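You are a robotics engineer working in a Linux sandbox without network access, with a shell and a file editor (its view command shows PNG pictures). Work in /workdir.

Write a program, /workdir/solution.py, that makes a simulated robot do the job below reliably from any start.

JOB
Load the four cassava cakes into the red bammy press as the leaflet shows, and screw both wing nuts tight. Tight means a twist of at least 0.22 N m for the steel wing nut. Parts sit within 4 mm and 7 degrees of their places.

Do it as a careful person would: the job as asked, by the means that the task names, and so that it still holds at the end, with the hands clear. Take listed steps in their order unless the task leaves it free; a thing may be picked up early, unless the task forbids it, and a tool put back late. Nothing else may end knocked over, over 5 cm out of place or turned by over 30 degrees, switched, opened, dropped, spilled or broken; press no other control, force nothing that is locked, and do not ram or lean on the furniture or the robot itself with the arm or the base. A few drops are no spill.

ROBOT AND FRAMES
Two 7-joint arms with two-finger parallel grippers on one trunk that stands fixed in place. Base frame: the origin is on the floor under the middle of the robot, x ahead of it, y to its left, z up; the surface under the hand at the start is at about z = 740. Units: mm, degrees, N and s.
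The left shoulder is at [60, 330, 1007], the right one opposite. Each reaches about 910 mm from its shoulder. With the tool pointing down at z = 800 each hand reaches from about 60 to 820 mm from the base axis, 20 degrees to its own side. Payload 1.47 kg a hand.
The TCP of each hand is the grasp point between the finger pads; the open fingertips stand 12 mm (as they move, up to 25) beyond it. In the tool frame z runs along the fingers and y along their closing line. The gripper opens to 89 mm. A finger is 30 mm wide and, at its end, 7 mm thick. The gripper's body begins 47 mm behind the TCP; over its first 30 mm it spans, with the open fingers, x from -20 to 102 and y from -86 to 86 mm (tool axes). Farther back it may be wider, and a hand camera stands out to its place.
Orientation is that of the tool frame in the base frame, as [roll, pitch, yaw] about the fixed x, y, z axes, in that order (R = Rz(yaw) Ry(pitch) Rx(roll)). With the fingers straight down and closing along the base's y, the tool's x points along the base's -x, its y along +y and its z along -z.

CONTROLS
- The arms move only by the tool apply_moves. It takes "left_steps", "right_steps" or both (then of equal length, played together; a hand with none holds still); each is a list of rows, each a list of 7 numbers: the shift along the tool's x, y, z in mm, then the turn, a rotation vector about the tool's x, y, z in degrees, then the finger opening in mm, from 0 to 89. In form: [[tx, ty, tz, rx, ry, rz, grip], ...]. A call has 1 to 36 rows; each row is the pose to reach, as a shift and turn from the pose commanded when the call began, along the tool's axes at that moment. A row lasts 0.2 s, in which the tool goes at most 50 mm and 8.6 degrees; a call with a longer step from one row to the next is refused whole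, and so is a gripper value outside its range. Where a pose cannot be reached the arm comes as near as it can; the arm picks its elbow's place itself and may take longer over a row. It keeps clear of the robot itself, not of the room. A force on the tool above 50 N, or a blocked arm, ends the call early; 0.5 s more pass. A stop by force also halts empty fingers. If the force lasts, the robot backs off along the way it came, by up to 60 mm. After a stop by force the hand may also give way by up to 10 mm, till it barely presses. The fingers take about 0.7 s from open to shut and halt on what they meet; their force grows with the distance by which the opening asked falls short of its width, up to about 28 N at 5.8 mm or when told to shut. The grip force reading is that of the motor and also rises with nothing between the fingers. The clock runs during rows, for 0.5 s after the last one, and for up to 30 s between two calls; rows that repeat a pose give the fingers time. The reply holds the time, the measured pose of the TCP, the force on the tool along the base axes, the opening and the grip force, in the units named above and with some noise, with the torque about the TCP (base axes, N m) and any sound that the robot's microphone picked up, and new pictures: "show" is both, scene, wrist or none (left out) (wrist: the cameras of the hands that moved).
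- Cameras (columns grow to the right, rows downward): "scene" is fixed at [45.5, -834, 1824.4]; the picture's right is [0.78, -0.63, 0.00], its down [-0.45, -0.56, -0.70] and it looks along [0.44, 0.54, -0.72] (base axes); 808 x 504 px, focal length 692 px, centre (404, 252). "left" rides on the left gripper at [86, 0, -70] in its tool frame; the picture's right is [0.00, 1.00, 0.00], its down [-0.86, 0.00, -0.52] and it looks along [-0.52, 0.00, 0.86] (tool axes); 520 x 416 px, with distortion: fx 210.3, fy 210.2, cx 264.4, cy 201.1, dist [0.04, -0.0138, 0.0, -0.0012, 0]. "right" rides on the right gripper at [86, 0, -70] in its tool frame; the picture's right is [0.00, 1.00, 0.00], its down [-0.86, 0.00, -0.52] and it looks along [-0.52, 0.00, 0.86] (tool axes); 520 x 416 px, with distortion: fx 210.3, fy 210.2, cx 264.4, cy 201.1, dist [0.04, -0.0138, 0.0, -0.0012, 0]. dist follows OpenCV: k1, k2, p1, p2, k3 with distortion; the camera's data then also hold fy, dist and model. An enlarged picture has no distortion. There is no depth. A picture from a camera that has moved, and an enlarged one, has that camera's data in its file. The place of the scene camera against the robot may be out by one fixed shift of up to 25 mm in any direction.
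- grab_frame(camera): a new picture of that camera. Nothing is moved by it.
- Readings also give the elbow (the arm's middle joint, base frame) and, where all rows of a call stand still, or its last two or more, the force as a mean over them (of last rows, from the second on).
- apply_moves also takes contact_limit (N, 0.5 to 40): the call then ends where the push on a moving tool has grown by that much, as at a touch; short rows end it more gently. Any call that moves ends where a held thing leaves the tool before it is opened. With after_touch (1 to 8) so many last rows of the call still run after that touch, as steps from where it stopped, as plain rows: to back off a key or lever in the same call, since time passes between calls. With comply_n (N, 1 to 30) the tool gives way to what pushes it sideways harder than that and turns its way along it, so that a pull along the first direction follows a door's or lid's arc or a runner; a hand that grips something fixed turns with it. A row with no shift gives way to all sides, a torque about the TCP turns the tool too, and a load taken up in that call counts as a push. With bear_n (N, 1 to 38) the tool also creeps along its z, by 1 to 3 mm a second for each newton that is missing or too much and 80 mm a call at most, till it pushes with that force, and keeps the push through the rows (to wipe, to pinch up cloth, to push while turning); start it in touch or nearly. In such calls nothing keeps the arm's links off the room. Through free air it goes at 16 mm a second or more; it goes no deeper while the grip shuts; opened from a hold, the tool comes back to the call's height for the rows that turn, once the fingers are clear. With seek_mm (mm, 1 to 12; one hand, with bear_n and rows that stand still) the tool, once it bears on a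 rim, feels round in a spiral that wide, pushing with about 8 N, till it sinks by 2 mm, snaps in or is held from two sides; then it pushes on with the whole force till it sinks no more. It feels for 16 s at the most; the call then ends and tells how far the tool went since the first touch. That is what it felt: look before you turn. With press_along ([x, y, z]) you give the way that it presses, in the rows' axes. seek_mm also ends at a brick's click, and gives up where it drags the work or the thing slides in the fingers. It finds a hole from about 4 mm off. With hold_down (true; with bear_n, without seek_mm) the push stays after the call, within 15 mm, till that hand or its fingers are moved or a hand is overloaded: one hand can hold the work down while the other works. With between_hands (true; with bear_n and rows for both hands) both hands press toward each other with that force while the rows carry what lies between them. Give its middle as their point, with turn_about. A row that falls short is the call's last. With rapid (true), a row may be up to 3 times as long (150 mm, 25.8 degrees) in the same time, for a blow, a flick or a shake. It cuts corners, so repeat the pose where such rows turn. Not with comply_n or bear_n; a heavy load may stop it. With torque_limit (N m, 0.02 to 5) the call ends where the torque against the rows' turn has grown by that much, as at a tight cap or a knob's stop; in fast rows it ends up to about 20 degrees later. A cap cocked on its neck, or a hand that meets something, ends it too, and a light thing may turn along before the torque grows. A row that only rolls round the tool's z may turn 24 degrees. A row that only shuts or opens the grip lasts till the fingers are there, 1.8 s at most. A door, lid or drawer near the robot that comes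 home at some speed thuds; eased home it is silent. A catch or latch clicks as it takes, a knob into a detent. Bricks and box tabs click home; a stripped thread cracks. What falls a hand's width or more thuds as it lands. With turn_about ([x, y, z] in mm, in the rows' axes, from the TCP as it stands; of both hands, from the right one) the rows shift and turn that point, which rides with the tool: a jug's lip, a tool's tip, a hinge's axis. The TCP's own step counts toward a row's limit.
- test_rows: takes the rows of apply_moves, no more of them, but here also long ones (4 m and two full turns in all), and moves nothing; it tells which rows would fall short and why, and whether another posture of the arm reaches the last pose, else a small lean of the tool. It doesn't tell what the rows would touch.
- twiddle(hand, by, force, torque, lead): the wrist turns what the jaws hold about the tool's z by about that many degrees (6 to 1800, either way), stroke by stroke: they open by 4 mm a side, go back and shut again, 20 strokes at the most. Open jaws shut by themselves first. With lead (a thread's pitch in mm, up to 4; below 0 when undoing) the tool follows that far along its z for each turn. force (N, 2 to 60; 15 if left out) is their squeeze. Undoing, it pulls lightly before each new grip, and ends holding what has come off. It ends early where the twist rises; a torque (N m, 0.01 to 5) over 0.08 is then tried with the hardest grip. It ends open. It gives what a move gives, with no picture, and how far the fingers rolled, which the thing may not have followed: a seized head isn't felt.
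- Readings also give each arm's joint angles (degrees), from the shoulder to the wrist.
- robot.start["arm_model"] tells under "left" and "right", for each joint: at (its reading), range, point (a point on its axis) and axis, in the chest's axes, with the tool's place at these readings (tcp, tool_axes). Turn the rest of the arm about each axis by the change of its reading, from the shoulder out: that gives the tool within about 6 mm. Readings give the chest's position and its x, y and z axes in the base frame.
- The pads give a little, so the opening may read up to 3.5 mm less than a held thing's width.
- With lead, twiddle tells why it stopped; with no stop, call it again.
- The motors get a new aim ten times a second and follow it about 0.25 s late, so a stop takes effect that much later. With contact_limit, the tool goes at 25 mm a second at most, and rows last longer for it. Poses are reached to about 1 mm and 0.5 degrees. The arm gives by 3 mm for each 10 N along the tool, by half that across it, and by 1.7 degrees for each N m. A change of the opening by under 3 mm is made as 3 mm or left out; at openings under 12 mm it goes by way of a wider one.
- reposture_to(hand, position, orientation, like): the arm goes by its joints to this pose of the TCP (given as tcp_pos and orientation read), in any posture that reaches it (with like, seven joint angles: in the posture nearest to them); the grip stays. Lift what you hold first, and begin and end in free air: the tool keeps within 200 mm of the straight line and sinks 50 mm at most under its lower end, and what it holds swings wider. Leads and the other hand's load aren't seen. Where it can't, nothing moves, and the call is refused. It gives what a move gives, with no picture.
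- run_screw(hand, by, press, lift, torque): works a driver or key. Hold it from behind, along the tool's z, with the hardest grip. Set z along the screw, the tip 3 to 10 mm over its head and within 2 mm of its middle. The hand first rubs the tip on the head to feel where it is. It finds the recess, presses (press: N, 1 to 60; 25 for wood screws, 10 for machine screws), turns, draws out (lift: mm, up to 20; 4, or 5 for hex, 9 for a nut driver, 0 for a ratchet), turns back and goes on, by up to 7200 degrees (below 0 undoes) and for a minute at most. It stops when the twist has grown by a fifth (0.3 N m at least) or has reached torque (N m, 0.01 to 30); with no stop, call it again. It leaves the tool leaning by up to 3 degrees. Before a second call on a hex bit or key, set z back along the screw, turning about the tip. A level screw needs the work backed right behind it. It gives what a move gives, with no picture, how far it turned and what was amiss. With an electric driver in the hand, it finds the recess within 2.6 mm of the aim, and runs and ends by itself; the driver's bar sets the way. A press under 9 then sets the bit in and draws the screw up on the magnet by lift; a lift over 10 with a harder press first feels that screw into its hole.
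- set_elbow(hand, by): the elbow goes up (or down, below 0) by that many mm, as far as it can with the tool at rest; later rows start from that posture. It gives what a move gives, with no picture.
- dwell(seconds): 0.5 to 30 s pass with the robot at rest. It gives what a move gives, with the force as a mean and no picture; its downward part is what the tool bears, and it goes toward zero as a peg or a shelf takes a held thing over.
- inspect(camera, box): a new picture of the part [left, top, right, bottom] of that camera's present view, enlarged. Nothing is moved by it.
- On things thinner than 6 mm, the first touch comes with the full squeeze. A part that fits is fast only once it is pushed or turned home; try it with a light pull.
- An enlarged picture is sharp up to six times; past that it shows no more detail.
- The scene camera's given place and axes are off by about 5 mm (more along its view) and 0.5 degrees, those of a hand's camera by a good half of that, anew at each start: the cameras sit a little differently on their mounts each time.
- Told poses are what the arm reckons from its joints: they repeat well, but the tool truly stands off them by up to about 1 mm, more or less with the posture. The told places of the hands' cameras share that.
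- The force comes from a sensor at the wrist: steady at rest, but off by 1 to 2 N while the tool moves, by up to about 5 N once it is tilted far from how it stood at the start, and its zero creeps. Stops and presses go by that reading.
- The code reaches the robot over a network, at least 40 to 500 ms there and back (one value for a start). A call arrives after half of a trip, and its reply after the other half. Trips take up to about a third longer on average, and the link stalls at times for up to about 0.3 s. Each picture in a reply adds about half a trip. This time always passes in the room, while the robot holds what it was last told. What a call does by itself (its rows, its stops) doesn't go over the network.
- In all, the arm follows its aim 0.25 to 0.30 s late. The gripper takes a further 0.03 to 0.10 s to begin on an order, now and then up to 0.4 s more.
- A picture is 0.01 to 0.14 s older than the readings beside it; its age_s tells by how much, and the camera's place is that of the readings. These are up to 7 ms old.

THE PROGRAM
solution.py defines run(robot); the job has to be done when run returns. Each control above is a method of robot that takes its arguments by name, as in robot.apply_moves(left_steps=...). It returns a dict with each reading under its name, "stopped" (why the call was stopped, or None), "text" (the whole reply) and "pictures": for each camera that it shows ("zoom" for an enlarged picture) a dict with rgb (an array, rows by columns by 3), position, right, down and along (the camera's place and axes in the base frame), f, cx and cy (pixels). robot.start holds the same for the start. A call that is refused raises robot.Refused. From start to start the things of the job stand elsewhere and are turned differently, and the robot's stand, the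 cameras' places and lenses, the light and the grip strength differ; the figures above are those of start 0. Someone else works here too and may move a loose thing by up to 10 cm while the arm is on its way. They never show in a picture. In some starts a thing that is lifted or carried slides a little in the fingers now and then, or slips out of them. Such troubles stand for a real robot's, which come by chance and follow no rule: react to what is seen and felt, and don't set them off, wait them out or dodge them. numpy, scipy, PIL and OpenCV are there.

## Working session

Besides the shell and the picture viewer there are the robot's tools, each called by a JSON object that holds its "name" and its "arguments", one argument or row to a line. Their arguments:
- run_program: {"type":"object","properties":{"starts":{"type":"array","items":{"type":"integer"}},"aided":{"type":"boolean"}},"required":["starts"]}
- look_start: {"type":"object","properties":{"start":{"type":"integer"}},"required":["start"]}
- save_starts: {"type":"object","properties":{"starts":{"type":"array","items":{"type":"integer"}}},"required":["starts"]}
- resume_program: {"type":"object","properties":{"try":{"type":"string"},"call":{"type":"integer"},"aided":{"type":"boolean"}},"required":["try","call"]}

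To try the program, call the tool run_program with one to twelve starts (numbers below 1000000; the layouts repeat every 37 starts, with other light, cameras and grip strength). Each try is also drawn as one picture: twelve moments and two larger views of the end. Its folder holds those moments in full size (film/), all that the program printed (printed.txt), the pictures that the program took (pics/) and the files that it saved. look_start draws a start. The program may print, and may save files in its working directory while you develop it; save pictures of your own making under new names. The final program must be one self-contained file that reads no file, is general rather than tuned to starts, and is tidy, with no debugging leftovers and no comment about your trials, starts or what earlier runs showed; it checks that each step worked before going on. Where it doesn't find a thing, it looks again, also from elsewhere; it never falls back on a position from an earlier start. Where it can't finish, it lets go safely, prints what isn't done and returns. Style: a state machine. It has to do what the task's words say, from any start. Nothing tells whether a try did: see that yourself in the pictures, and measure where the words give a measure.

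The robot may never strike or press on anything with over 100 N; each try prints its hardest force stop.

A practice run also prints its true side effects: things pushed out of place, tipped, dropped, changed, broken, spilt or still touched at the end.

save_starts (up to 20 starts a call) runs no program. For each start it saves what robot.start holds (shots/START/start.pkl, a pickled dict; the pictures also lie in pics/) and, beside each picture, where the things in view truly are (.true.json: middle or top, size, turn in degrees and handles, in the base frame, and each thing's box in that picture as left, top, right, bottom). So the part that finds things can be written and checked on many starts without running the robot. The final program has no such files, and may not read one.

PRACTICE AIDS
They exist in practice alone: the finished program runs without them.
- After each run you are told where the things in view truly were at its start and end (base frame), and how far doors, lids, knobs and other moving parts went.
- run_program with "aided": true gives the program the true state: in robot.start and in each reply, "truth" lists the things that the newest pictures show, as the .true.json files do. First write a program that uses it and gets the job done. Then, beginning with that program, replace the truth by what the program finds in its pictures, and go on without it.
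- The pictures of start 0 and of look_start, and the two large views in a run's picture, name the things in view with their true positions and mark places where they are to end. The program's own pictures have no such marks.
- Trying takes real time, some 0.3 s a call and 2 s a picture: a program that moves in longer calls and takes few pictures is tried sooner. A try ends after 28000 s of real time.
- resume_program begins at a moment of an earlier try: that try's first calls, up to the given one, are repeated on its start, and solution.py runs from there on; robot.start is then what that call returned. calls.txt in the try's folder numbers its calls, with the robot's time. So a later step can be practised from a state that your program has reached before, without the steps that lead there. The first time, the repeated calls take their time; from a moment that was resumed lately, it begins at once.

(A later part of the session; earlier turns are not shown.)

```bash
cd /workdir; for f in runs/0[456]*_start*/log.txt; do if grep -q 'nudged' $f; then echo $f $(grep 'nudged' $f | awk '{printf "%s ", $NF}') $(grep -c 'passed its limit' $f); fi; done; grep -h "bear_n': [34]\.[05]}" runs/0[3456]*_start*/log.txt | cut -c1-200 | head -60
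```

```text
runs/044_start2228/log.txt -1.4 0
runs/044_start2344/log.txt 17.1 13.9 -0.5 0
runs/045_start3008/log.txt -0.5 0
runs/045_start3015/log.txt 15.2 -0.7 0
runs/046_start4013/log.txt -0.3 -0.8 0
runs/046_start4018/log.txt 0.2 0
runs/047_start5037/log.txt 17.9 17.2 17.9 17.4 17.6 17.8 17.5 17.7 16.7 17.5 17.8 17.5 17.4 17.3 17.1 0
runs/047_start5043/log.txt 16.7 15.6 13.6 -0.7 0
runs/048_start5037/log.txt 17.5 17.5 17.4 17.4 17.5 17.6 17.8 17.7 16.9 17.0 17.5 17.2 17.0 17.8 16.6 0
runs/051_start5037/log.txt 17.8 17.9 17.8 17.6 17.3 17.9 17.8 17.6 16.9 17.2 0
runs/056_start6001/log.txt -0.3 0
runs/056_start6009/log.txt 15.7 0.8 0
runs/060_start6012/log.txt -0.7 0
runs/062_start7012/log.txt -0.8 0
runs/065_start8011/log.txt -0.6 0
runs/065_start8020/log.txt 16.1 15.9 -0.3 0
runs/067_start8001/log.txt -0.6 0
runs/067_start8002/log.txt -0.6 0
runs/067_start8031/log.txt 15.4 -0.4 0
runs/068_start8014/log.txt 17.1 0.4 0
runs/068_start8015/log.txt 0.2 0
runs/068_start8017/log.txt -2.0 0
runs/068_start8053/log.txt 17.3 16.0 0.0 1
runs/068_start8055/log.txt -0.8 0
runs/068_start8057/log.txt 16.8 -1.2 0
[171] r apply 24 {'bear_n': 3.0} t395 [592.7, -113.9, 805.8] [-179.9, 0.2, 50.3] F [0.3, 0.3, 1.5] op 0.0 0.0 22.1 q [10, 32, 13, 102, -9, 48, -22] 
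[146] r apply 24 {'bear_n': 3.0} t353 [593.5, -170.2, 821.5] [-179.8, 0.2, 50.2] F [-0.1, 1.1, 3.1] op 0.0 0.0 22.6 q [12, 27, 5, 106, -3, 47, -32] 
[149] r apply 24 {'bear_n': 3.5} t363 [592.5, -171.2, 819.4] [179.6, -0.3, 49.8] F [-0.4, 1.1, 2.9] op 0.0 0.0 22.6 q [11, 26, 6, 108, -4, 46, -31] 
[118] r apply 24 {'bear_n': 3.0} t286 [592.5, -245.5, 820.7] [179.7, -0.1, 40.2] F [0.2, 0.6, 0.3] op 0.0 0.0 21.0 q [3, 24, 7, 112, -4, 45, -28] 
[121] r apply 24 {'bear_n': 3.5} t296 [593.6, -245.3, 819.9] [-179.8, 0.6, 40.2] F [-0.5, 0.4, 2.9] op 0.0 0.0 20.7 q [3, 24, 7, 110, -4, 46, -28] 
[147] r apply 24 {'bear_n': 3.0} t331 [665.0, -175.7, 819.2] [-179.8, 0.2, 40.0] F [-0.2, -0.4, 1.0] op 0.0 0.0 22.7 q [18, 39, -4, 86, 3, 55, -28] 
[150] r apply 24 {'bear_n': 3.5} t340 [664.6, -174.2, 805.6] [179.7, 0.1, 40.1] F [-0.1, 0.5, 1.0] op 0.0 0.0 23.0 q [16, 40, -2, 87, 2, 53, -26] 
[142] r apply 24 {'bear_n': 3.0} t336 [593.0, -180.6, 804.8] [179.8, -0.1, 50.3] F [0.1, -0.2, 3.2] op 0.0 0.0 22.5 q [6, 28, 11, 108, -7, 44, -30] 
[155] r apply 24 {'bear_n': 3.0} t345 [662.7, -242.0, 821.8] [-179.9, -0.3, 40.3] F [0.2, 0.3, 1.5] op 0.0 0.0 22.1 q [11, 36, -4, 92, 3, 52, -34] 
[158] r apply 24 {'bear_n': 3.5} t354 [662.9, -242.7, 821.0] [-179.8, 0.1, 40.2] F [-1.0, 0.5, 4.1] op 0.0 0.0 22.1 q [10, 36, -2, 91, 2, 53, -33] 
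[161] r apply 24 {'bear_n': 4.0} t362 [662.2, -241.4, 820.5] [-180.0, 0.0, 39.9] F [-0.5, 0.4, 3.4] op 0.0 0.0 22.0 q [9, 36, 0, 92, 0, 52, -32] 
[164] r apply 24 {'bear_n': 4.0} t371 [663.1, -242.7, 820.2] [-180.0, -0.2, 39.8] F [-0.5, 0.8, 3.3] op 0.0 0.0 22.0 q [8, 36, 1, 92, 0, 52, -31] 
[176] r apply 24 {'bear_n': 3.0} t398 [664.3, -240.5, 821.4] [179.8, -0.1, 39.8] F [-0.1, 1.0, 2.2] op 0.0 0.0 23.1 q [7, 36, 2, 91, -2, 53, -30] 
[179] r apply 24 {'bear_n': 3.5} t407 [664.0, -239.8, 820.6] [-179.8, 0.1, 40.2] F [0.0, 0.3, 3.1] op 0.0 0.0 22.9 q [6, 36, 3, 91, -2, 53, -30] 
[182] r apply 24 {'bear_n': 4.0} t415 [663.9, -239.6, 819.8] [179.6, 0.0, 39.9] F [0.7, 0.4, 4.4] op 0.0 0.0 23.1 q [6, 36, 4, 91, -3, 52, -29] 
[185] r apply 24 {'bear_n': 4.0} t423 [663.8, -239.8, 819.8] [179.8, 0.0, 40.0] F [0.3, 0.8, 3.2] op 0.0 0.0 22.7 q [5, 36, 4, 91, -3, 52, -29] 
[196] r apply 24 {'bear_n': 3.0} t449 [665.1, -240.6, 821.0] [179.8, 0.3, 40.4] F [-0.1, 0.2, 2.8] op 0.0 0.0 22.3 q [4, 36, 5, 91, -4, 53, -29] 
[199] r apply 24 {'bear_n': 3.5} t458 [664.0, -240.0, 822.2] [179.7, -0.4, 40.1] F [-0.6, 0.4, 5.3] op 0.0 0.0 22.4 q [4, 36, 6, 92, -4, 52, -29] 
[202] r apply 24 {'bear_n': 4.0} t466 [664.2, -240.1, 820.6] [179.8, -0.1, 40.2] F [0.6, 0.9, 2.7] op 0.0 0.0 21.9 q [4, 36, 6, 91, -4, 53, -29] 
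[205] r apply 24 {'bear_n': 4.0} t474 [663.8, -240.0, 819.7] [179.7, -0.1, 39.5] F [-0.5, 0.2, 4.1] op 0.0 0.0 22.1 q [4, 36, 6, 92, -5, 52, -28] 
[135] r apply 24 {'bear_n': 3.0} t312 [592.1, -108.8, 822.1] [179.9, 0.2, 49.9] F [-0.7, 0.7, 2.2] op 0.0 0.0 17.8 q [15, 30, 9, 101, -6, 49, -23] 
[138] r apply 24 {'bear_n': 3.5} t321 [592.6, -109.3, 821.7] [179.8, 0.1, 49.7] F [-1.2, 0.0, 5.3] op 0.0 0.0 20.7 q [14, 30, 10, 101, -7, 49, -23] 
[141] r apply 24 {'bear_n': 4.0} t331 [591.9, -109.6, 819.4] [-180.0, -0.1, 50.0] F [-0.3, 0.2, 2.0] op 0.0 0.0 18.5 q [14, 30, 10, 102, -7, 49, -23] 
[159] r apply 24 {'bear_n': 3.0} t380 [662.6, -242.7, 821.4] [179.7, -0.2, 40.1] F [0.1, 0.8, 2.4] op 0.0 0.0 22.6 q [9, 36, 0, 92, 0, 52, -32] 
[162] r apply 24 {'bear_n': 3.5} t388 [663.1, -242.8, 820.8] [-180.0, 0.1, 39.7] F [0.1, 0.6, 2.4] op 0.0 0.0 23.2 q [8, 36, 1, 91, -1, 53, -31] 
[165] r apply 24 {'bear_n': 4.0} t397 [662.7, -242.9, 820.9] [-179.9, -0.5, 40.3] F [-0.7, 0.3, 3.5] op 0.0 0.0 23.0 q [6, 36, 2, 92, -1, 52, -31] 
[168] r apply 24 {'bear_n': 4.0} t405 [663.1, -242.6, 820.6] [179.8, -0.3, 39.7] F [0.0, 0.5, 5.5] op 0.0 0.0 22.3 q [6, 36, 3, 92, -2, 52, -30] 
[182] r apply 24 {'bear_n': 3.0} t461 [662.4, -240.6, 821.5] [179.7, -0.3, 39.9] F [-0.9, 0.3, 3.8] op 0.0 0.0 22.0 q [4, 36, 6, 92, -4, 52, -29] 
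[185] r apply 24 {'bear_n': 3.5} t469 [663.6, -240.7, 821.3] [179.8, -0.1, 39.9] F [0.4, 0.7, 3.1] op 0.0 0.0 22.3 q [4, 36, 6, 92, -5, 53, -29] 
[188] r apply 24 {'bear_n': 4.0} t478 [663.2, -240.6, 819.6] [-179.7, 0.0, 39.6] F [-0.4, 0.4, 3.8] op 0.0 0.0 22.5 q [3, 36, 6, 91, -4, 53, -28] 
[191] r apply 24 {'bear_n': 4.0} t486 [663.2, -240.3, 819.7] [179.5, -0.2, 39.7] F [-1.0, 0.0, 4.0] op 0.0 0.0 21.2 q [3, 36, 6, 92, -5, 52, -28] 
[205] r apply 24 {'bear_n': 3.0} t545 [664.0, -240.7, 820.5] [179.9, 0.0, 40.0] F [-0.8, 0.0, 3.4] op 0.0 0.0 22.0 q [2, 36, 8, 91, -6, 53, -28] 
[208] r apply 24 {'bear_n': 3.5} t554 [664.1, -241.6, 820.3] [179.9, 0.1, 39.7] F [-0.5, -0.1, 3.7] op 0.0 0.0 22.8 q [2, 36, 8, 91, -6, 53, -28] 
[211] r apply 24 {'bear_n': 4.0} t562 [663.6, -240.5, 820.7] [-179.8, -0.1, 40.1] F [-0.1, -0.7, 5.6] op 0.0 0.0 22.4 q [2, 36, 8, 91, -6, 53, -28] 
[214] r apply 24 {'bear_n': 4.0} t570 [663.7, -241.3, 819.9] [179.8, -0.1, 39.7] F [-0.8, -0.2, 5.6] op 0.0 0.0 23.4 q [2, 36, 8, 91, -6, 53, -28] 
[161] r apply 24 {'bear_n': 3.0} t381 [662.4, -242.1, 820.7] [-180.0, -0.2, 40.1] F [-0.6, 0.3, 2.2] op 0.0 0.0 22.5 q [8, 36, 0, 92, 0, 52, -32] 
[164] r apply 24 {'bear_n': 3.5} t389 [662.3, -242.5, 820.4] [180.0, 0.1, 39.9] F [-0.5, 0.7, 3.0] op 0.0 0.0 22.0 q [8, 36, 1, 92, -1, 53, -31] 
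[167] r apply 24 {'bear_n': 4.0} t397 [662.5, -242.1, 820.6] [-180.0, 0.1, 40.1] F [0.3, 1.0, 4.1] op 0.0 0.0 21.6 q [7, 36, 2, 92, -2, 53, -31] 
[170] r apply 24 {'bear_n': 4.0} t405 [662.5, -242.0, 820.2] [179.9, 0.2, 39.9] F [-0.4, 0.5, 2.5] op 0.0 0.0 23.3 q [6, 36, 3, 92, -2, 53, -30] 
[187] r apply 24 {'bear_n': 3.0} t469 [665.0, -241.7, 821.1] [180.0, 0.1, 40.1] F [-0.2, 0.5, 3.5] op 0.0 0.0 22.8 q [4, 36, 6, 91, -4, 53, -29] 
[190] r apply 24 {'bear_n': 3.5} t477 [664.5, -241.5, 821.3] [180.0, 0.0, 40.1] F [-0.1, 0.5, 2.3] op 0.0 0.0 23.0 q [4, 36, 6, 91, -4, 53, -29] 
[193] r apply 24 {'bear_n': 4.0} t486 [664.6, -241.1, 819.7] [179.9, -0.2, 39.6] F [-0.1, 0.9, 3.5] op 0.0 0.0 23.0 q [3, 36, 6, 91, -5, 52, -28] 
[196] r apply 24 {'bear_n': 4.0} t494 [664.9, -241.0, 820.0] [179.9, 0.0, 39.8] F [0.5, 0.6, 3.9] op 0.0 0.0 21.9 q [3, 36, 6, 91, -5, 53, -28] 
[157] r apply 24 {'bear_n': 3.0} t355 [593.6, -379.0, 805.8] [180.0, 0.1, 20.1] F [0.1, -0.1, 2.8] op 0.0 0.0 21.6 q [-10, 25, 6, 112, -4, 43, -23] 
[152] r apply 24 {'bear_n': 3.0} t345 [592.6, -107.1, 820.5] [-179.9, 0.3, 49.8] F [0.0, 1.1, 3.7] op 0.0 0.0 22.8 q [22, 30, 1, 101, -1, 49, -27] 
[155] r apply 24 {'bear_n': 3.5} t354 [590.9, -108.4, 818.6] [-179.8, 0.1, 50.3] F [-0.4, 0.1, 3.0] op 0.0 0.0 22.1 q [20, 30, 3, 101, -2, 49, -26] 
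[117] r apply 24 {'bear_n': 3.0} t297 [594.8, -109.8, 804.8] [-179.9, 0.0, 50.3] F [0.0, 0.8, 2.2] op 0.0 0.0 17.9 q [16, 32, 8, 101, -5, 47, -24] 
[173] r apply 24 {'bear_n': 3.0} t357 [594.0, -249.3, 806.1] [-179.9, 0.1, 40.0] F [-0.1, -0.1, 1.6] op 0.0 0.0 22.6 q [6, 25, 3, 111, -2, 44, -30] 
[168] r apply 24 {'bear_n': 3.0} t332 [591.7, -312.4, 820.9] [-180.0, 0.3, 30.4] F [0.1, 0.3, 2.0] op 0.0 0.0 17.0 q [3, 23, -1, 113, 0, 45, -29] 
[171] r apply 24 {'bear_n': 3.5} t341 [574.0, -314.8, 806.6] [179.8, -3.2, 14.3] F [-0.1, 1.8, 1.2] op 0.0 0.0 21.8 q [4, 20, -2, 121, 2, 36, -14] stopped in row 24 (right hand): the force on the tool
[167] r apply 24 {'bear_n': 3.0} t389 [591.6, -173.3, 815.6] [179.8, 0.1, 50.1] F [0.1, 0.0, 0.0] op 0.0 0.0 22.1 q [12, 27, 6, 108, -4, 46, -31] 
```

```bash
cd /workdir; grep -n '^171\|^ *171' runs/068_start8053/calls.txt | cut -c1-600; ls runs/068_start8053/dbg | tr '\n' ' ' | cut -c1-1500; cat runs/068_start8053/truth.txt | cut -c1-1500 | tail -30
```

```text
171:171 341.2 s apply_moves
040.jpg 045.jpg 050.jpg 053.jpg 058.jpg 063.jpg 067.jpg 072.jpg 077.jpg 079.jpg 084.jpg 089.jpg 091.jpg 098.jpg 107.jpg 109.jpg 116.jpg 125.jpg 127.jpg 134.jpg 143.jpg 145.jpg 152.jpg 161.jpg 178.jpg 183.jpg 188.jpg 190.jpg 195.jpg 202.jpg 204.jpg 210.jpg 216.jpg 218.jpg 223.jpg 225.jpg 
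288 [('ring', [594.0, -246.0, 778.0], 178.0, 0), ('cake', [594.0, -245.0, 771.0], -53.0, 0), ('plunger', [564.0, 88.0, 760.0], -4.0, 0), ('ring', [595.0, -311.0, 784.0], -61.0, 14), ('cake', [598.0, -310.0, 771.0], -19.0, 0), ('plunger', [594.0, -113.0, 802.0], -106.0, 0), ('ring', [594.0, -180.0, 778.0], -176.0, 0), ('cake', [593.0, -114.0, 771.0], -48.0, 0), ('plunger', [595.0, -180.0, 802.0], -90.0, 0), ('ring', [594.0, -113.0, 778.0], 146.0, 0), ('cake', [595.0, -180.0, 771.0], -43.0, 0), ('plunger', [595.0, -245.0, 802.0], -81.0, 0), ('bar', [455.0, -238.0, 749.0], -64.0, 0), ('nut', [749.0, 73.0, 749.0], 129.0, 90), ('nut', [709.0, -429.0, 751.0], -95.0, 0), ('leaflet', [892.0, -212.0, 873.0], -90.0, 0)]
289 [('ring', [594.0, -246.0, 778.0], 178.0, 0), ('cake', [594.0, -245.0, 771.0], -53.0, 0), ('plunger', [564.0, 88.0, 760.0], -4.0, 0), ('ring', [595.0, -311.0, 784.0], -61.0, 14), ('cake', [598.0, -310.0, 771.0], -19.0, 0), ('plunger', [594.0, -113.0, 802.0], -106.0, 0), ('ring', [594.0, -180.0, 778.0], -176.0, 0), ('cake', [593.0, -114.0, 771.0], -48.0, 0), ('plunger', [595.0, -180.0, 802.0], -90.0, 0), ('ring', [594.0, -113.0, 778.0], 146.0, 0), ('cake', [595.0, -180.0, 771.0], -43.0, 0), ('plunger', [595.0, -245.0, 802.0], -81.0, 0), ('bar', [455.0, -238.0, 749.0], -64.0, 0), ('nut', [749.0, 73.0, 749.0], 129.0, 90), ('nut', [709.0, -429.0, 751.0], -95.0, 0), ('leaflet', [892.0, -212.0, 873.0], -90.0, 0)]
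291 [('ring', [594.0, -246.0, 778.0], 178.0, 0), ('cake', [594.0, -245.0, 771.0], -53.0, 0), ('plunger', [564.0, 88.0, 760.0], -4.0, 0), ('ring', [595.0, -311.0, 784.0], -61.0, 14), ('cake', [598.0, -310.0, 771.0], -19.0, 0), ('plunger', [594.0, -113.0, 802.0], -106.0, 0), ('ring', [594.0, -180.0, 778.0], -176.0, 0), ('cake', [593.0, -114.0, 771.0], -48.0, 0), ('plunger', [595.0, -180.0, 802.0], -90.0, 0), ('ring', [594.0, -113.0, 778.0], 146.0, 0), ('cake', [595.0, -180.0, 771.0], -43.0, 0), ('plunger', [595.0, -245.0, 802.0], -81.0, 0), ('bar', [455.0, -238.0, 749.0], -64.0, 0), ('nut', [749.0, 73.0, 749.0], 129.0, 90), ('nut', [709.0, -429.0, 751.0], -95.0, 0), ('tray', [595.0, -557.0, 746.0], -85.0, 0)]
292 [('ring', [594.0, -246.0, 778.0], 178.0, 0), ('cake', [594.0, -245.0, 771.0], -53.0, 0), ('plunger', [564.0, 88.0, 760.0], -4.0, 0), ('ring', [595.0, -311.0, 784.0], -61.0, 14), ('cake', [598.0, -310.0, 771.0], -19.0, 0), ('plunger', [594.0, -113.0, 802.0], -106.0, 0), ('ring', [594.0, -180.0, 778.0], -176.0, 0), ('cake', [593.0, -114.0, 771.0], -48.0, 0), ('plunger', [595.0, -180.0, 802.0], -90.0, 0), ('ring', [594.0, -113.0, 778.0], 146.0, 0), ('cake', [595.0, -180.0, 771.0], -43.0, 0), ('plunger', [595.0, -245.0, 802.0], -81.0, 0), ('bar', [455.0, -238.0, 749.0], -64.0, 0), ('nut', [749.0, 73.0, 749.0], 129.0, 90), ('nut', [709.0, -429.0, 751.0], -95.0, 0), ('tray', [595.0, -557.0, 746.0], -85.0, 0)]
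294 [('ring', [594.0, -246.0, 778.0], 178.0, 0), ('cake', [594.0, -245.0, 771.0], -53.0, 0), ('plunger', [564.0, 88.0, 760.0], -4.0, 0), ('ring', [595.0, -311.0, 784.0], -61.0, 14), ('cake', [598.0, -310.0, 771.0], -19.0, 0), ('plunger', [594.0, -113.0, 802.0], -106.0, 0), ('ring', [594.0, -180.0, 778.0], -176.0, 0), ('cake', [593.0, -114.0, 771.0], -48.0, 0), ('plunger', [595.0, -180.0, 802.0], -90.0, 0), ('ring', [594.0, -113.0, 778.0], 146.0, 0), ('cake', [595.0, -180.0, 771.0], -43.0, 0), ('plunger', [595.0, -245.0, 802.0], -81.0, 0), ('bar', [455.0, -238.0, 749.0], -64.0, 0), ('nut', [749.0, 73.0, 749.0], 129.0, 90), ('nut', [709.0, -429.0, 751.0], -95.0, 0), ('tray', [595.0, -557.0, 746.0], -85.0, 0)]
295 [('ring', [594.0, -246.0, 778.0], 178.0, 0), ('cake', [594.0, -245.0, 771.0], -53.0, 0), ('plunger', [564.0, 88.0, 760.0], -4.0, 0), ('ring', [595.0, -311.0, 784.0], -61.0, 14), ('cake', [598.0, -310.0, 771.0], -19.0, 0), ('plunger', [594.0, -113.0, 802.0], -106.0, 0), ('ring', [594.0, -180.0, 778.0], -176.0, 0), ('cake', [593.0, -114.0, 771.0], -48.0, 0), ('plunger', [595.0, -180.0, 802.0], -90.0, 0), ('ring', [594.0, -113.0, 778.0], 146.0, 0), ('cake', [595.0, -180.0, 771.0], -43.0, 0), ('plunger', [595.0, -245.0, 802.0], -81.0, 0), ('bar', [455.0, -238.0, 749.0], -64.0, 0), ('nut', [749.0, 73.0, 749.0], 129.0, 90), ('nut', [709.0, -429.0, 751.0], -95.0, 0), ('tray', [595.0, -557.0, 746.0], -85.0, 0)]
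298 [('ring', [594.0, -246.0, 778.0], 178.0, 0), ('cake', [594.0, -245.0, 771.0], -53.0, 0), ('plunger', [564.0, 88.0, 760.0], -4.0, 0), ('ring', [595.0, -311.0, 784.0], -61.0, 14), ('cake', [598.0, -310.0, 771.0], -19.0, 0), ('plunger', [594.0, -113.0, 802.0], -106.0, 0), ('ring', [594.0, -180.0, 778.0], -176.0, 0), ('cake', [593.0, -114.0, 771.0], -48.0, 0), ('plunger', [595.0, -180.0, 802.0], -90.0, 0), ('ring', [594.0, -113.0, 778.0], 146.0, 0), ('cake', [595.0, -180.0, 771.0], -43.0, 0), ('plunger', [595.0, -245.0, 802.0], -81.0, 0), ('bar', [455.0, -238.0, 749.0], -64.0, 0), ('nut', [749.0, 73.0, 749.0], 129.0, 90), ('nut', [709.0, -429.0, 751.0], -95.0, 0), ('tray', [595.0, -557.0, 746.0], -85.0, 0)]
299 [('ring', [594.0, -246.0, 778.0], 178.0, 0), ('cake', [594.0, -245.0, 771.0], -53.0, 0), ('plunger', [564.0, 88.0, 760.0], -4.0, 0), ('ring', [595.0, -311.0, 784.0], -61.0, 14), ('cake', [598.0, -310.0, 771.0], -19.0, 0), ('plunger', [594.0, -113.0, 802.0], -106.0, 0), ('ring', [594.0, -180.0, 778.0], -176.0, 0), ('cake', [593.0, -114.0, 771.0], -48.0, 0), ('plunger', [595.0, -180.0, 802.0], -90.0, 0), ('ring', [594.0, -113.0, 778.0], 146.0, 0), ('cake', [595.0, -180.0, 771.0], -43.0, 0), ('plunger', [595.0, -245.0, 802.0], -81.0, 0), ('bar', [455.0, -238.0, 749.0], -64.0, 0), ('nut', [749.0, 73.0, 749.0], 129.0, 90), ('nut', [709.0, -429.0, 751.0], -95.0, 0), ('tray', [595.0, -557.0, 746.0], -85.0, 0)]
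301 [('ring', [594.0, -246.0, 778.0], 178.0, 0), ('cake', [594.0, -245.0, 771.0], -53.0, 0), ('plunger', [564.0, 88.0, 760.0], -4.0, 0), ('ring', [595.0, -311.0, 784.0], -61.0, 14), ('cake', [598.0, -310.0, 771.0], -19.0, 0), ('plunger', [594.0, -113.0, 802.0], -106.0, 0), ('ring', [594.0, -180.0, 778.0], -176.0, 0), ('cake', [593.0, -114.0, 771.0], -48.0, 0), ('plunger', [595.0, -180.0, 802.0], -90.0, 0), ('ring', [594.0, -113.0, 778.0], 146.0, 0), ('cake', [595.0, -180.0, 771.0], -43.0, 0), ('plunger', [595.0, -245.0, 802.0], -81.0, 0), ('bar', [455.0, -238.0, 749.0], -64.0, 0), ('nut', [749.0, 73.0, 749.0], 129.0, 90), ('nut', [709.0, -429.0, 751.0], -95.0, 0), ('tray', [595.0, -557.0, 746.0], -85.0, 0)]
302 [('ring', [594.0, -246.0, 778.0], 178.0, 0), ('cake', [594.0, -245.0, 771.0], -53.0, 0), ('plunger', [564.0, 88.0, 760.0], -4.0, 0), ('ring', [595.0, -311.0, 784.0], -61.0, 14), ('cake', [598.0, -310.0, 771.0], -19.0, 0), ('plunger', [594.0, -113.0, 802.0], -106.0, 0), ('ring', [594.0, -180.0, 778.0], -176.0, 0), ('cake', [593.0, -114.0, 771.0], -48.0, 0), ('plunger', [595.0, -180.0, 802.0], -90.0, 0), ('ring', [594.0, -113.0, 778.0], 146.0, 0), ('cake', [595.0, -180.0, 771.0], -43.0, 0), ('plunger', [595.0, -245.0, 802.0], -81.0, 0), ('bar', [455.0, -238.0, 749.0], -64.0, 0), ('nut', [749.0, 73.0, 749.0], 129.0, 90), ('nut', [709.0, -429.0, 751.0], -95.0, 0), ('tray', [595.0, -557.0, 746.0], -85.0, 0)]
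305 [('ring', [594.0, -246.0, 778.0], 178.0, 0), ('cake', [594.0, -245.0, 771.0], -53.0, 0), ('plunger', [564.0, 88.0, 760.0], -4.0, 0), ('ring', [595.0, -311.0, 784.0], -61.0, 14), ('cake', [598.0, -310.0, 771.0], -19.0, 0), ('plunger', [594.0, -113.0, 802.0], -106.0, 0), ('ring', [594.0, -180.0, 778.0], -176.0, 0), ('cake', [593.0, -114.0, 771.0], -48.0, 0), ('plunger', [595.0, -180.0, 802.0], -90.0, 0), ('ring', [594.0, -113.0, 778.0], 146.0, 0), ('cake', [595.0, -180.0, 771.0], -43.0, 0), ('plunger', [595.0, -245.0, 802.0], -81.0, 0), ('bar', [455.0, -238.0, 749.0], -64.0, 0), ('nut', [749.0, 73.0, 749.0], 129.0, 90), ('nut', [709.0, -429.0, 751.0], -95.0, 0)]
306 [('ring', [594.0, -246.0, 778.0], 178.0, 0), ('cake', [594.0, -245.0, 771.0], -53.0, 0), ('plunger', [564.0, 88.0, 760.0], -4.0, 0), ('ring', [595.0, -311.0, 784.0], -61.0, 14), ('cake', [598.0, -310.0, 771.0], -19.0, 0), ('plunger', [594.0, -113.0, 802.0], -106.0, 0), ('ring', [594.0, -180.0, 778.0], -176.0, 0), ('cake', [593.0, -114.0, 771.0], -48.0, 0), ('plunger', [595.0, -180.0, 802.0], -90.0, 0), ('ring', [594.0, -113.0, 778.0], 146.0, 0), ('cake', [595.0, -180.0, 771.0], -43.0, 0), ('plunger', [595.0, -245.0, 802.0], -81.0, 0), ('bar', [455.0, -238.0, 749.0], -64.0, 0), ('nut', [749.0, 73.0, 749.0], 129.0, 90), ('nut', [709.0, -429.0, 751.0], -95.0, 0)]
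308 [('ring', [594.0, -246.0, 778.0], 178.0, 0), ('cake', [594.0, -245.0, 771.0], -53.0, 0), ('plunger', [564.0, 88.0, 760.0], -4.0, 0), ('ring', [595.0, -311.0, 784.0], -61.0, 14), ('cake', [598.0, -310.0, 771.0], -19.0, 0), ('plunger', [594.0, -113.0, 802.0], -106.0, 0), ('ring', [594.0, -180.0, 778.0], -176.0, 0), ('cake', [593.0, -114.0, 771.0], -48.0, 0), ('plunger', [595.0, -180.0, 802.0], -90.0, 0), ('ring', [594.0, -113.0, 778.0], 146.0, 0), ('cake', [595.0, -180.0, 771.0], -43.0, 0), ('plunger', [595.0, -245.0, 802.0], -81.0, 0), ('bar', [455.0, -238.0, 749.0], -64.0, 0), ('nut', [749.0, 73.0, 749.0], 129.0, 90), ('nut', [709.0, -429.0, 751.0], -95.0, 0), ('leaflet', [892.0, -212.0, 873.0], -90.0, 0)]
309 [('ring', [594.0, -246.0, 778.0], 178.0, 0), ('cake', [594.0, -245.0, 771.0], -53.0, 0), ('plunger', [564.0, 88.0, 760.0], -4.0, 0), ('ring', [595.0, -311.0, 784.0], -61.0, 14), ('cake', [598.0, -310.0, 771.0], -19.0, 0), ('plunger', [594.0, -113.0, 802.0], -106.0, 0), ('ring', [594.0, -180.0, 778.0], -176.0, 0), ('cake', [593.0, -114.0, 771.0], -48.0, 0), ('plunger', [595.0, -180.0, 802.0], -90.0, 0), ('ring', [594.0, -113.0, 778.0], 146.0, 0), ('cake', [595.0, -180.0, 771.0], -43.0, 0), ('plunger', [595.0, -245.0, 802.0], -81.0, 0), ('bar', [455.0, -238.0, 749.0], -64.0, 0), ('nut', [749.0, 73.0, 749.0], 129.0, 90), ('nut', [709.0, -429.0, 751.0], -95.0, 0), ('leaflet', [892.0, -212.0, 873.0], -90.0, 0)]
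311 [('ring', [594.0, -246.0, 778.0], 178.0, 0), ('cake', [594.0, -245.0, 771.0], -53.0, 0), ('plunger', [564.0, 88.0, 760.0], -4.0, 0), ('ring', [595.0, -311.0, 784.0], -61.0, 14), ('cake', [598.0, -310.0, 771.0], -19.0, 0), ('plunger', [594.0, -113.0, 802.0], -106.0, 0), ('ring', [594.0, -180.0, 778.0], -176.0, 0), ('cake', [593.0, -114.0, 771.0], -48.0, 0), ('plunger', [595.0, -180.0, 802.0], -90.0, 0), ('ring', [594.0, -113.0, 778.0], 146.0, 0), ('cake', [595.0, -180.0, 771.0], -43.0, 0), ('plunger', [595.0, -245.0, 802.0], -81.0, 0), ('bar', [455.0, -238.0, 749.0], -64.0, 0), ('nut', [749.0, 73.0, 749.0], 129.0, 90), ('nut', [709.0, -429.0, 751.0], -95.0, 0), ('tray', [595.0, -557.0, 746.0], -85.0, 0)]
312 [('ring', [594.0, -246.0, 778.0], 178.0, 0), ('cake', [594.0, -245.0, 771.0], -53.0, 0), ('plunger', [564.0, 88.0, 760.0], -4.0, 0), ('ring', [595.0, -311.0, 784.0], -61.0, 14), ('cake', [598.0, -310.0, 771.0], -19.0, 0), ('plunger', [594.0, -113.0, 802.0], -106.0, 0), ('ring', [594.0, -180.0, 778.0], -176.0, 0), ('cake', [593.0, -114.0, 771.0], -48.0, 0), ('plunger', [595.0, -180.0, 802.0], -90.0, 0), ('ring', [594.0, -113.0, 778.0], 146.0, 0), ('cake', [595.0, -180.0, 771.0], -43.0, 0), ('plunger', [595.0, -245.0, 802.0], -81.0, 0), ('bar', [455.0, -238.0, 749.0], -64.0, 0), ('nut', [749.0, 73.0, 749.0], 129.0, 90), ('nut', [709.0, -429.0, 751.0], -95.0, 0), ('tray', [595.0, -557.0, 746.0], -85.0, 0)]
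314 [('ring', [594.0, -246.0, 778.0], 178.0, 0), ('cake', [594.0, -245.0, 771.0], -53.0, 0), ('plunger', [564.0, 88.0, 760.0], -4.0, 0), ('ring', [595.0, -311.0, 784.0], -61.0, 14), ('cake', [598.0, -310.0, 771.0], -19.0, 0), ('plunger', [594.0, -113.0, 802.0], -106.0, 0), ('ring', [594.0, -180.0, 778.0], -176.0, 0), ('cake', [593.0, -114.0, 771.0], -48.0, 0), ('plunger', [595.0, -180.0, 802.0], -90.0, 0), ('ring', [594.0, -113.0, 778.0], 146.0, 0), ('cake', [595.0, -180.0, 771.0], -43.0, 0), ('plunger', [595.0, -245.0, 802.0], -81.0, 0), ('bar', [455.0, -238.0, 749.0], -64.0, 0), ('nut', [749.0, 73.0, 749.0], 129.0, 90), ('nut', [709.0, -429.0, 751.0], -95.0, 0), ('tray', [595.0, -557.0, 746.0], -85.0, 0)]
315 [('ring', [594.0, -246.0, 778.0], 178.0, 0), ('cake', [594.0, -245.0, 771.0], -53.0, 0), ('plunger', [564.0, 88.0, 760.0], -4.0, 0), ('ring', [595.0, -311.0, 784.0], -61.0, 14), ('cake', [598.0, -310.0, 771.0], -19.0, 0), ('plunger', [594.0, -113.0, 802.0], -106.0, 0), ('ring', [594.0, -180.0, 778.0], -176.0, 0), ('cake', [593.0, -114.0, 771.0], -48.0, 0), ('plunger', [595.0, -180.0, 802.0], -90.0, 0), ('ring', [594.0, -113.0, 778.0], 146.0, 0), ('cake', [595.0, -180.0, 771.0], -43.0, 0), ('plunger', [595.0, -245.0, 802.0], -81.0, 0), ('bar', [455.0, -238.0, 749.0], -64.0, 0), ('nut', [749.0, 73.0, 749.0], 129.0, 90), ('nut', [709.0, -429.0, 751.0], -95.0, 0), ('tray', [595.0, -557.0, 746.0], -85.0, 0)]
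319 [('ring', [594.0, -246.0, 778.0], 178.0, 0), ('cake', [594.0, -245.0, 771.0], -53.0, 0), ('plunger', [564.0, 88.0, 760.0], -4.0, 0), ('ring', [595.0, -311.0, 784.0], -61.0, 14), ('cake', [598.0, -310.0, 771.0], -19.0, 0), ('plunger', [594.0, -113.0, 802.0], -106.0, 0), ('ring', [594.0, -180.0, 778.0], -176.0, 0), ('cake', [593.0, -114.0, 771.0], -48.0, 0), ('plunger', [595.0, -180.0, 802.0], -90.0, 0), ('ring', [594.0, -113.0, 778.0], 146.0, 0), ('cake', [595.0, -180.0, 771.0], -43.0, 0), ('plunger', [595.0, -245.0, 802.0], -81.0, 0), ('bar', [455.0, -238.0, 749.0], -64.0, 0), ('nut', [749.0, 73.0, 749.0], 129.0, 90), ('nut', [709.0, -429.0, 751.0], -95.0, 0), ('tray', [595.0, -557.0, 746.0], -85.0, 0)]
320 [('ring', [594.0, -246.0, 778.0], 178.0, 0), ('cake', [594.0, -245.0, 771.0], -53.0, 0), ('plunger', [564.0, 88.0, 760.0], -4.0, 0), ('ring', [595.0, -311.0, 784.0], -61.0, 14), ('cake', [598.0, -310.0, 771.0], -19.0, 0), ('plunger', [594.0, -113.0, 802.0], -106.0, 0), ('ring', [594.0, -180.0, 778.0], -176.0, 0), ('cake', [593.0, -114.0, 771.0], -48.0, 0), ('plunger', [595.0, -180.0, 802.0], -90.0, 0), ('ring', [594.0, -113.0, 778.0], 146.0, 0), ('cake', [595.0, -180.0, 771.0], -43.0, 0), ('plunger', [595.0, -245.0, 802.0], -81.0, 0), ('bar', [455.0, -238.0, 749.0], -64.0, 0), ('nut', [749.0, 73.0, 749.0], 129.0, 90), ('nut', [709.0, -429.0, 751.0], -95.0, 0), ('tray', [595.0, -557.0, 746.0], -85.0, 0)]
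322 [('ring', [594.0, -246.0, 778.0], 178.0, 0), ('cake', [594.0, -245.0, 771.0], -53.0, 0), ('plunger', [564.0, 88.0, 760.0], -4.0, 0), ('ring', [595.0, -311.0, 784.0], -61.0, 14), ('cake', [598.0, -310.0, 771.0], -19.0, 0), ('plunger', [594.0, -113.0, 802.0], -106.0, 0), ('ring', [594.0, -180.0, 778.0], -176.0, 0), ('cake', [593.0, -114.0, 771.0], -48.0, 0), ('plunger', [595.0, -180.0, 802.0], -90.0, 0), ('ring', [594.0, -113.0, 778.0], 146.0, 0), ('cake', [595.0, -180.0, 771.0], -43.0, 0), ('plunger', [595.0, -245.0, 802.0], -81.0, 0), ('bar', [455.0, -238.0, 749.0], -64.0, 0), ('nut', [749.0, 73.0, 749.0], 129.0, 90), ('nut', [709.0, -429.0, 751.0], -95.0, 0), ('tray', [595.0, -557.0, 746.0], -85.0, 0)]
323 [('ring', [594.0, -246.0, 778.0], 178.0, 0), ('cake', [594.0, -245.0, 771.0], -53.0, 0), ('plunger', [564.0, 88.0, 760.0], -4.0, 0), ('ring', [595.0, -311.0, 784.0], -61.0, 14), ('cake', [598.0, -310.0, 771.0], -19.0, 0), ('plunger', [594.0, -113.0, 802.0], -106.0, 0), ('ring', [594.0, -180.0, 778.0], -176.0, 0), ('cake', [593.0, -114.0, 771.0], -48.0, 0), ('plunger', [595.0, -180.0, 802.0], -90.0, 0), ('ring', [594.0, -113.0, 778.0], 146.0, 0), ('cake', [595.0, -180.0, 771.0], -43.0, 0), ('plunger', [595.0, -245.0, 802.0], -81.0, 0), ('bar', [455.0, -238.0, 749.0], -64.0, 0), ('nut', [749.0, 73.0, 749.0], 129.0, 90), ('nut', [709.0, -429.0, 751.0], -95.0, 0), ('tray', [595.0, -557.0, 746.0], -85.0, 0)]
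329 [('ring', [594.0, -246.0, 778.0], 178.0, 0), ('cake', [594.0, -245.0, 771.0], -53.0, 0), ('plunger', [564.0, 88.0, 760.0], -4.0, 0), ('ring', [595.0, -311.0, 784.0], -61.0, 14), ('cake', [598.0, -310.0, 771.0], -19.0, 0), ('plunger', [594.0, -113.0, 802.0], -106.0, 0), ('ring', [594.0, -180.0, 778.0], -176.0, 0), ('cake', [593.0, -114.0, 771.0], -48.0, 0), ('plunger', [595.0, -180.0, 802.0], -90.0, 0), ('ring', [594.0, -113.0, 778.0], 146.0, 0), ('cake', [595.0, -180.0, 771.0], -43.0, 0), ('plunger', [595.0, -245.0, 802.0], -81.0, 0), ('bar', [455.0, -238.0, 749.0], -64.0, 0), ('nut', [749.0, 73.0, 749.0], 129.0, 90), ('nut', [709.0, -429.0, 751.0], -95.0, 0)]
330 [('ring', [594.0, -246.0, 778.0], 178.0, 0), ('cake', [594.0, -245.0, 771.0], -53.0, 0), ('plunger', [564.0, 88.0, 760.0], -4.0, 0), ('ring', [595.0, -311.0, 784.0], -61.0, 14), ('cake', [598.0, -310.0, 771.0], -19.0, 0), ('plunger', [594.0, -113.0, 802.0], -106.0, 0), ('ring', [594.0, -180.0, 778.0], -176.0, 0), ('cake', [593.0, -114.0, 771.0], -48.0, 0), ('plunger', [595.0, -180.0, 802.0], -90.0, 0), ('ring', [594.0, -113.0, 778.0], 146.0, 0), ('cake', [595.0, -180.0, 771.0], -43.0, 0), ('plunger', [595.0, -245.0, 802.0], -81.0, 0), ('bar', [455.0, -238.0, 749.0], -64.0, 0), ('nut', [749.0, 73.0, 749.0], 129.0, 90), ('nut', [709.0, -429.0, 751.0], -95.0, 0)]
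332 [('ring', [594.0, -246.0, 778.0], 178.0, 0), ('cake', [594.0, -245.0, 771.0], -53.0, 0), ('plunger', [564.0, 88.0, 760.0], -4.0, 0), ('ring', [595.0, -311.0, 784.0], -61.0, 14), ('cake', [598.0, -310.0, 771.0], -19.0, 0), ('plunger', [594.0, -113.0, 802.0], -106.0, 0), ('ring', [594.0, -180.0, 778.0], -176.0, 0), ('cake', [593.0, -114.0, 771.0], -48.0, 0), ('plunger', [595.0, -180.0, 802.0], -90.0, 0), ('ring', [594.0, -113.0, 778.0], 146.0, 0), ('cake', [595.0, -180.0, 771.0], -43.0, 0), ('plunger', [595.0, -245.0, 802.0], -81.0, 0), ('bar', [455.0, -238.0, 749.0], -64.0, 0), ('nut', [749.0, 73.0, 749.0], 129.0, 90), ('nut', [709.0, -429.0, 751.0], -95.0, 0), ('leaflet', [892.0, -212.0, 873.0], -90.0, 0)]
333 [('ring', [594.0, -246.0, 778.0], 178.0, 0), ('cake', [594.0, -245.0, 771.0], -53.0, 0), ('plunger', [564.0, 88.0, 760.0], -4.0, 0), ('ring', [595.0, -311.0, 784.0], -61.0, 14), ('cake', [598.0, -310.0, 771.0], -19.0, 0), ('plunger', [594.0, -113.0, 802.0], -106.0, 0), ('ring', [594.0, -180.0, 778.0], -176.0, 0), ('cake', [593.0, -114.0, 771.0], -48.0, 0), ('plunger', [595.0, -180.0, 802.0], -90.0, 0), ('ring', [594.0, -113.0, 778.0], 146.0, 0), ('cake', [595.0, -180.0, 771.0], -43.0, 0), ('plunger', [595.0, -245.0, 802.0], -81.0, 0), ('bar', [455.0, -238.0, 749.0], -64.0, 0), ('nut', [749.0, 73.0, 749.0], 129.0, 90), ('nut', [709.0, -429.0, 751.0], -95.0, 0), ('leaflet', [892.0, -212.0, 873.0], -90.0, 0)]
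335 [('ring', [594.0, -246.0, 778.0], 178.0, 0), ('cake', [594.0, -245.0, 771.0], -53.0, 0), ('plunger', [564.0, 88.0, 760.0], -4.0, 0), ('ring', [595.0, -311.0, 784.0], -61.0, 14), ('cake', [598.0, -310.0, 771.0], -19.0, 0), ('plunger', [594.0, -113.0, 802.0], -106.0, 0), ('ring', [594.0, -180.0, 778.0], -176.0, 0), ('cake', [593.0, -114.0, 771.0], -48.0, 0), ('plunger', [595.0, -180.0, 802.0], -90.0, 0), ('ring', [594.0, -113.0, 778.0], 146.0, 0), ('cake', [595.0, -180.0, 771.0], -43.0, 0), ('plunger', [595.0, -245.0, 802.0], -81.0, 0), ('bar', [455.0, -238.0, 749.0], -64.0, 0), ('nut', [749.0, 73.0, 749.0], 129.0, 90), ('nut', [709.0, -429.0, 751.0], -95.0, 0), ('tray', [595.0, -557.0, 746.0], -85.0, 0)]
336 [('ring', [594.0, -246.0, 778.0], 178.0, 0), ('cake', [594.0, -245.0, 771.0], -53.0, 0), ('plunger', [564.0, 88.0, 760.0], -4.0, 0), ('ring', [595.0, -311.0, 784.0], -61.0, 14), ('cake', [598.0, -310.0, 771.0], -19.0, 0), ('plunger', [594.0, -113.0, 802.0], -106.0, 0), ('ring', [594.0, -180.0, 778.0], -176.0, 0), ('cake', [593.0, -114.0, 771.0], -48.0, 0), ('plunger', [595.0, -180.0, 802.0], -90.0, 0), ('ring', [594.0, -113.0, 778.0], 146.0, 0), ('cake', [595.0, -180.0, 771.0], -43.0, 0), ('plunger', [595.0, -245.0, 802.0], -81.0, 0), ('bar', [455.0, -238.0, 749.0], -64.0, 0), ('nut', [749.0, 73.0, 749.0], 129.0, 90), ('nut', [709.0, -429.0, 751.0], -95.0, 0), ('tray', [595.0, -557.0, 746.0], -85.0, 0)]
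338 [('ring', [594.0, -246.0, 778.0], 178.0, 0), ('cake', [594.0, -245.0, 771.0], -53.0, 0), ('plunger', [564.0, 88.0, 760.0], -4.0, 0), ('ring', [595.0, -311.0, 784.0], -61.0, 14), ('cake', [598.0, -310.0, 771.0], -19.0, 0), ('plunger', [594.0, -113.0, 802.0], -106.0, 0), ('ring', [594.0, -180.0, 778.0], -176.0, 0), ('cake', [593.0, -114.0, 771.0], -48.0, 0), ('plunger', [595.0, -180.0, 802.0], -90.0, 0), ('ring', [594.0, -113.0, 778.0], 146.0, 0), ('cake', [595.0, -180.0, 771.0], -43.0, 0), ('plunger', [595.0, -245.0, 802.0], -81.0, 0), ('bar', [455.0, -238.0, 749.0], -64.0, 0), ('nut', [749.0, 73.0, 749.0], 129.0, 90), ('nut', [709.0, -429.0, 751.0], -95.0, 0), ('tray', [595.0, -557.0, 746.0], -85.0, 0)]
339 [('ring', [594.0, -246.0, 778.0], 178.0, 0), ('cake', [594.0, -245.0, 771.0], -53.0, 0), ('plunger', [564.0, 88.0, 760.0], -4.0, 0), ('ring', [595.0, -311.0, 784.0], -61.0, 14), ('cake', [598.0, -310.0, 771.0], -19.0, 0), ('plunger', [594.0, -113.0, 802.0], -106.0, 0), ('ring', [594.0, -180.0, 778.0], -176.0, 0), ('cake', [593.0, -114.0, 771.0], -48.0, 0), ('plunger', [595.0, -180.0, 802.0], -90.0, 0), ('ring', [594.0, -113.0, 778.0], 146.0, 0), ('cake', [595.0, -180.0, 771.0], -43.0, 0), ('plunger', [595.0, -245.0, 802.0], -81.0, 0), ('bar', [455.0, -238.0, 749.0], -64.0, 0), ('nut', [749.0, 73.0, 749.0], 129.0, 90), ('nut', [709.0, -429.0, 751.0], -95.0, 0), ('tray', [595.0, -557.0, 746.0], -85.0, 0)]
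```

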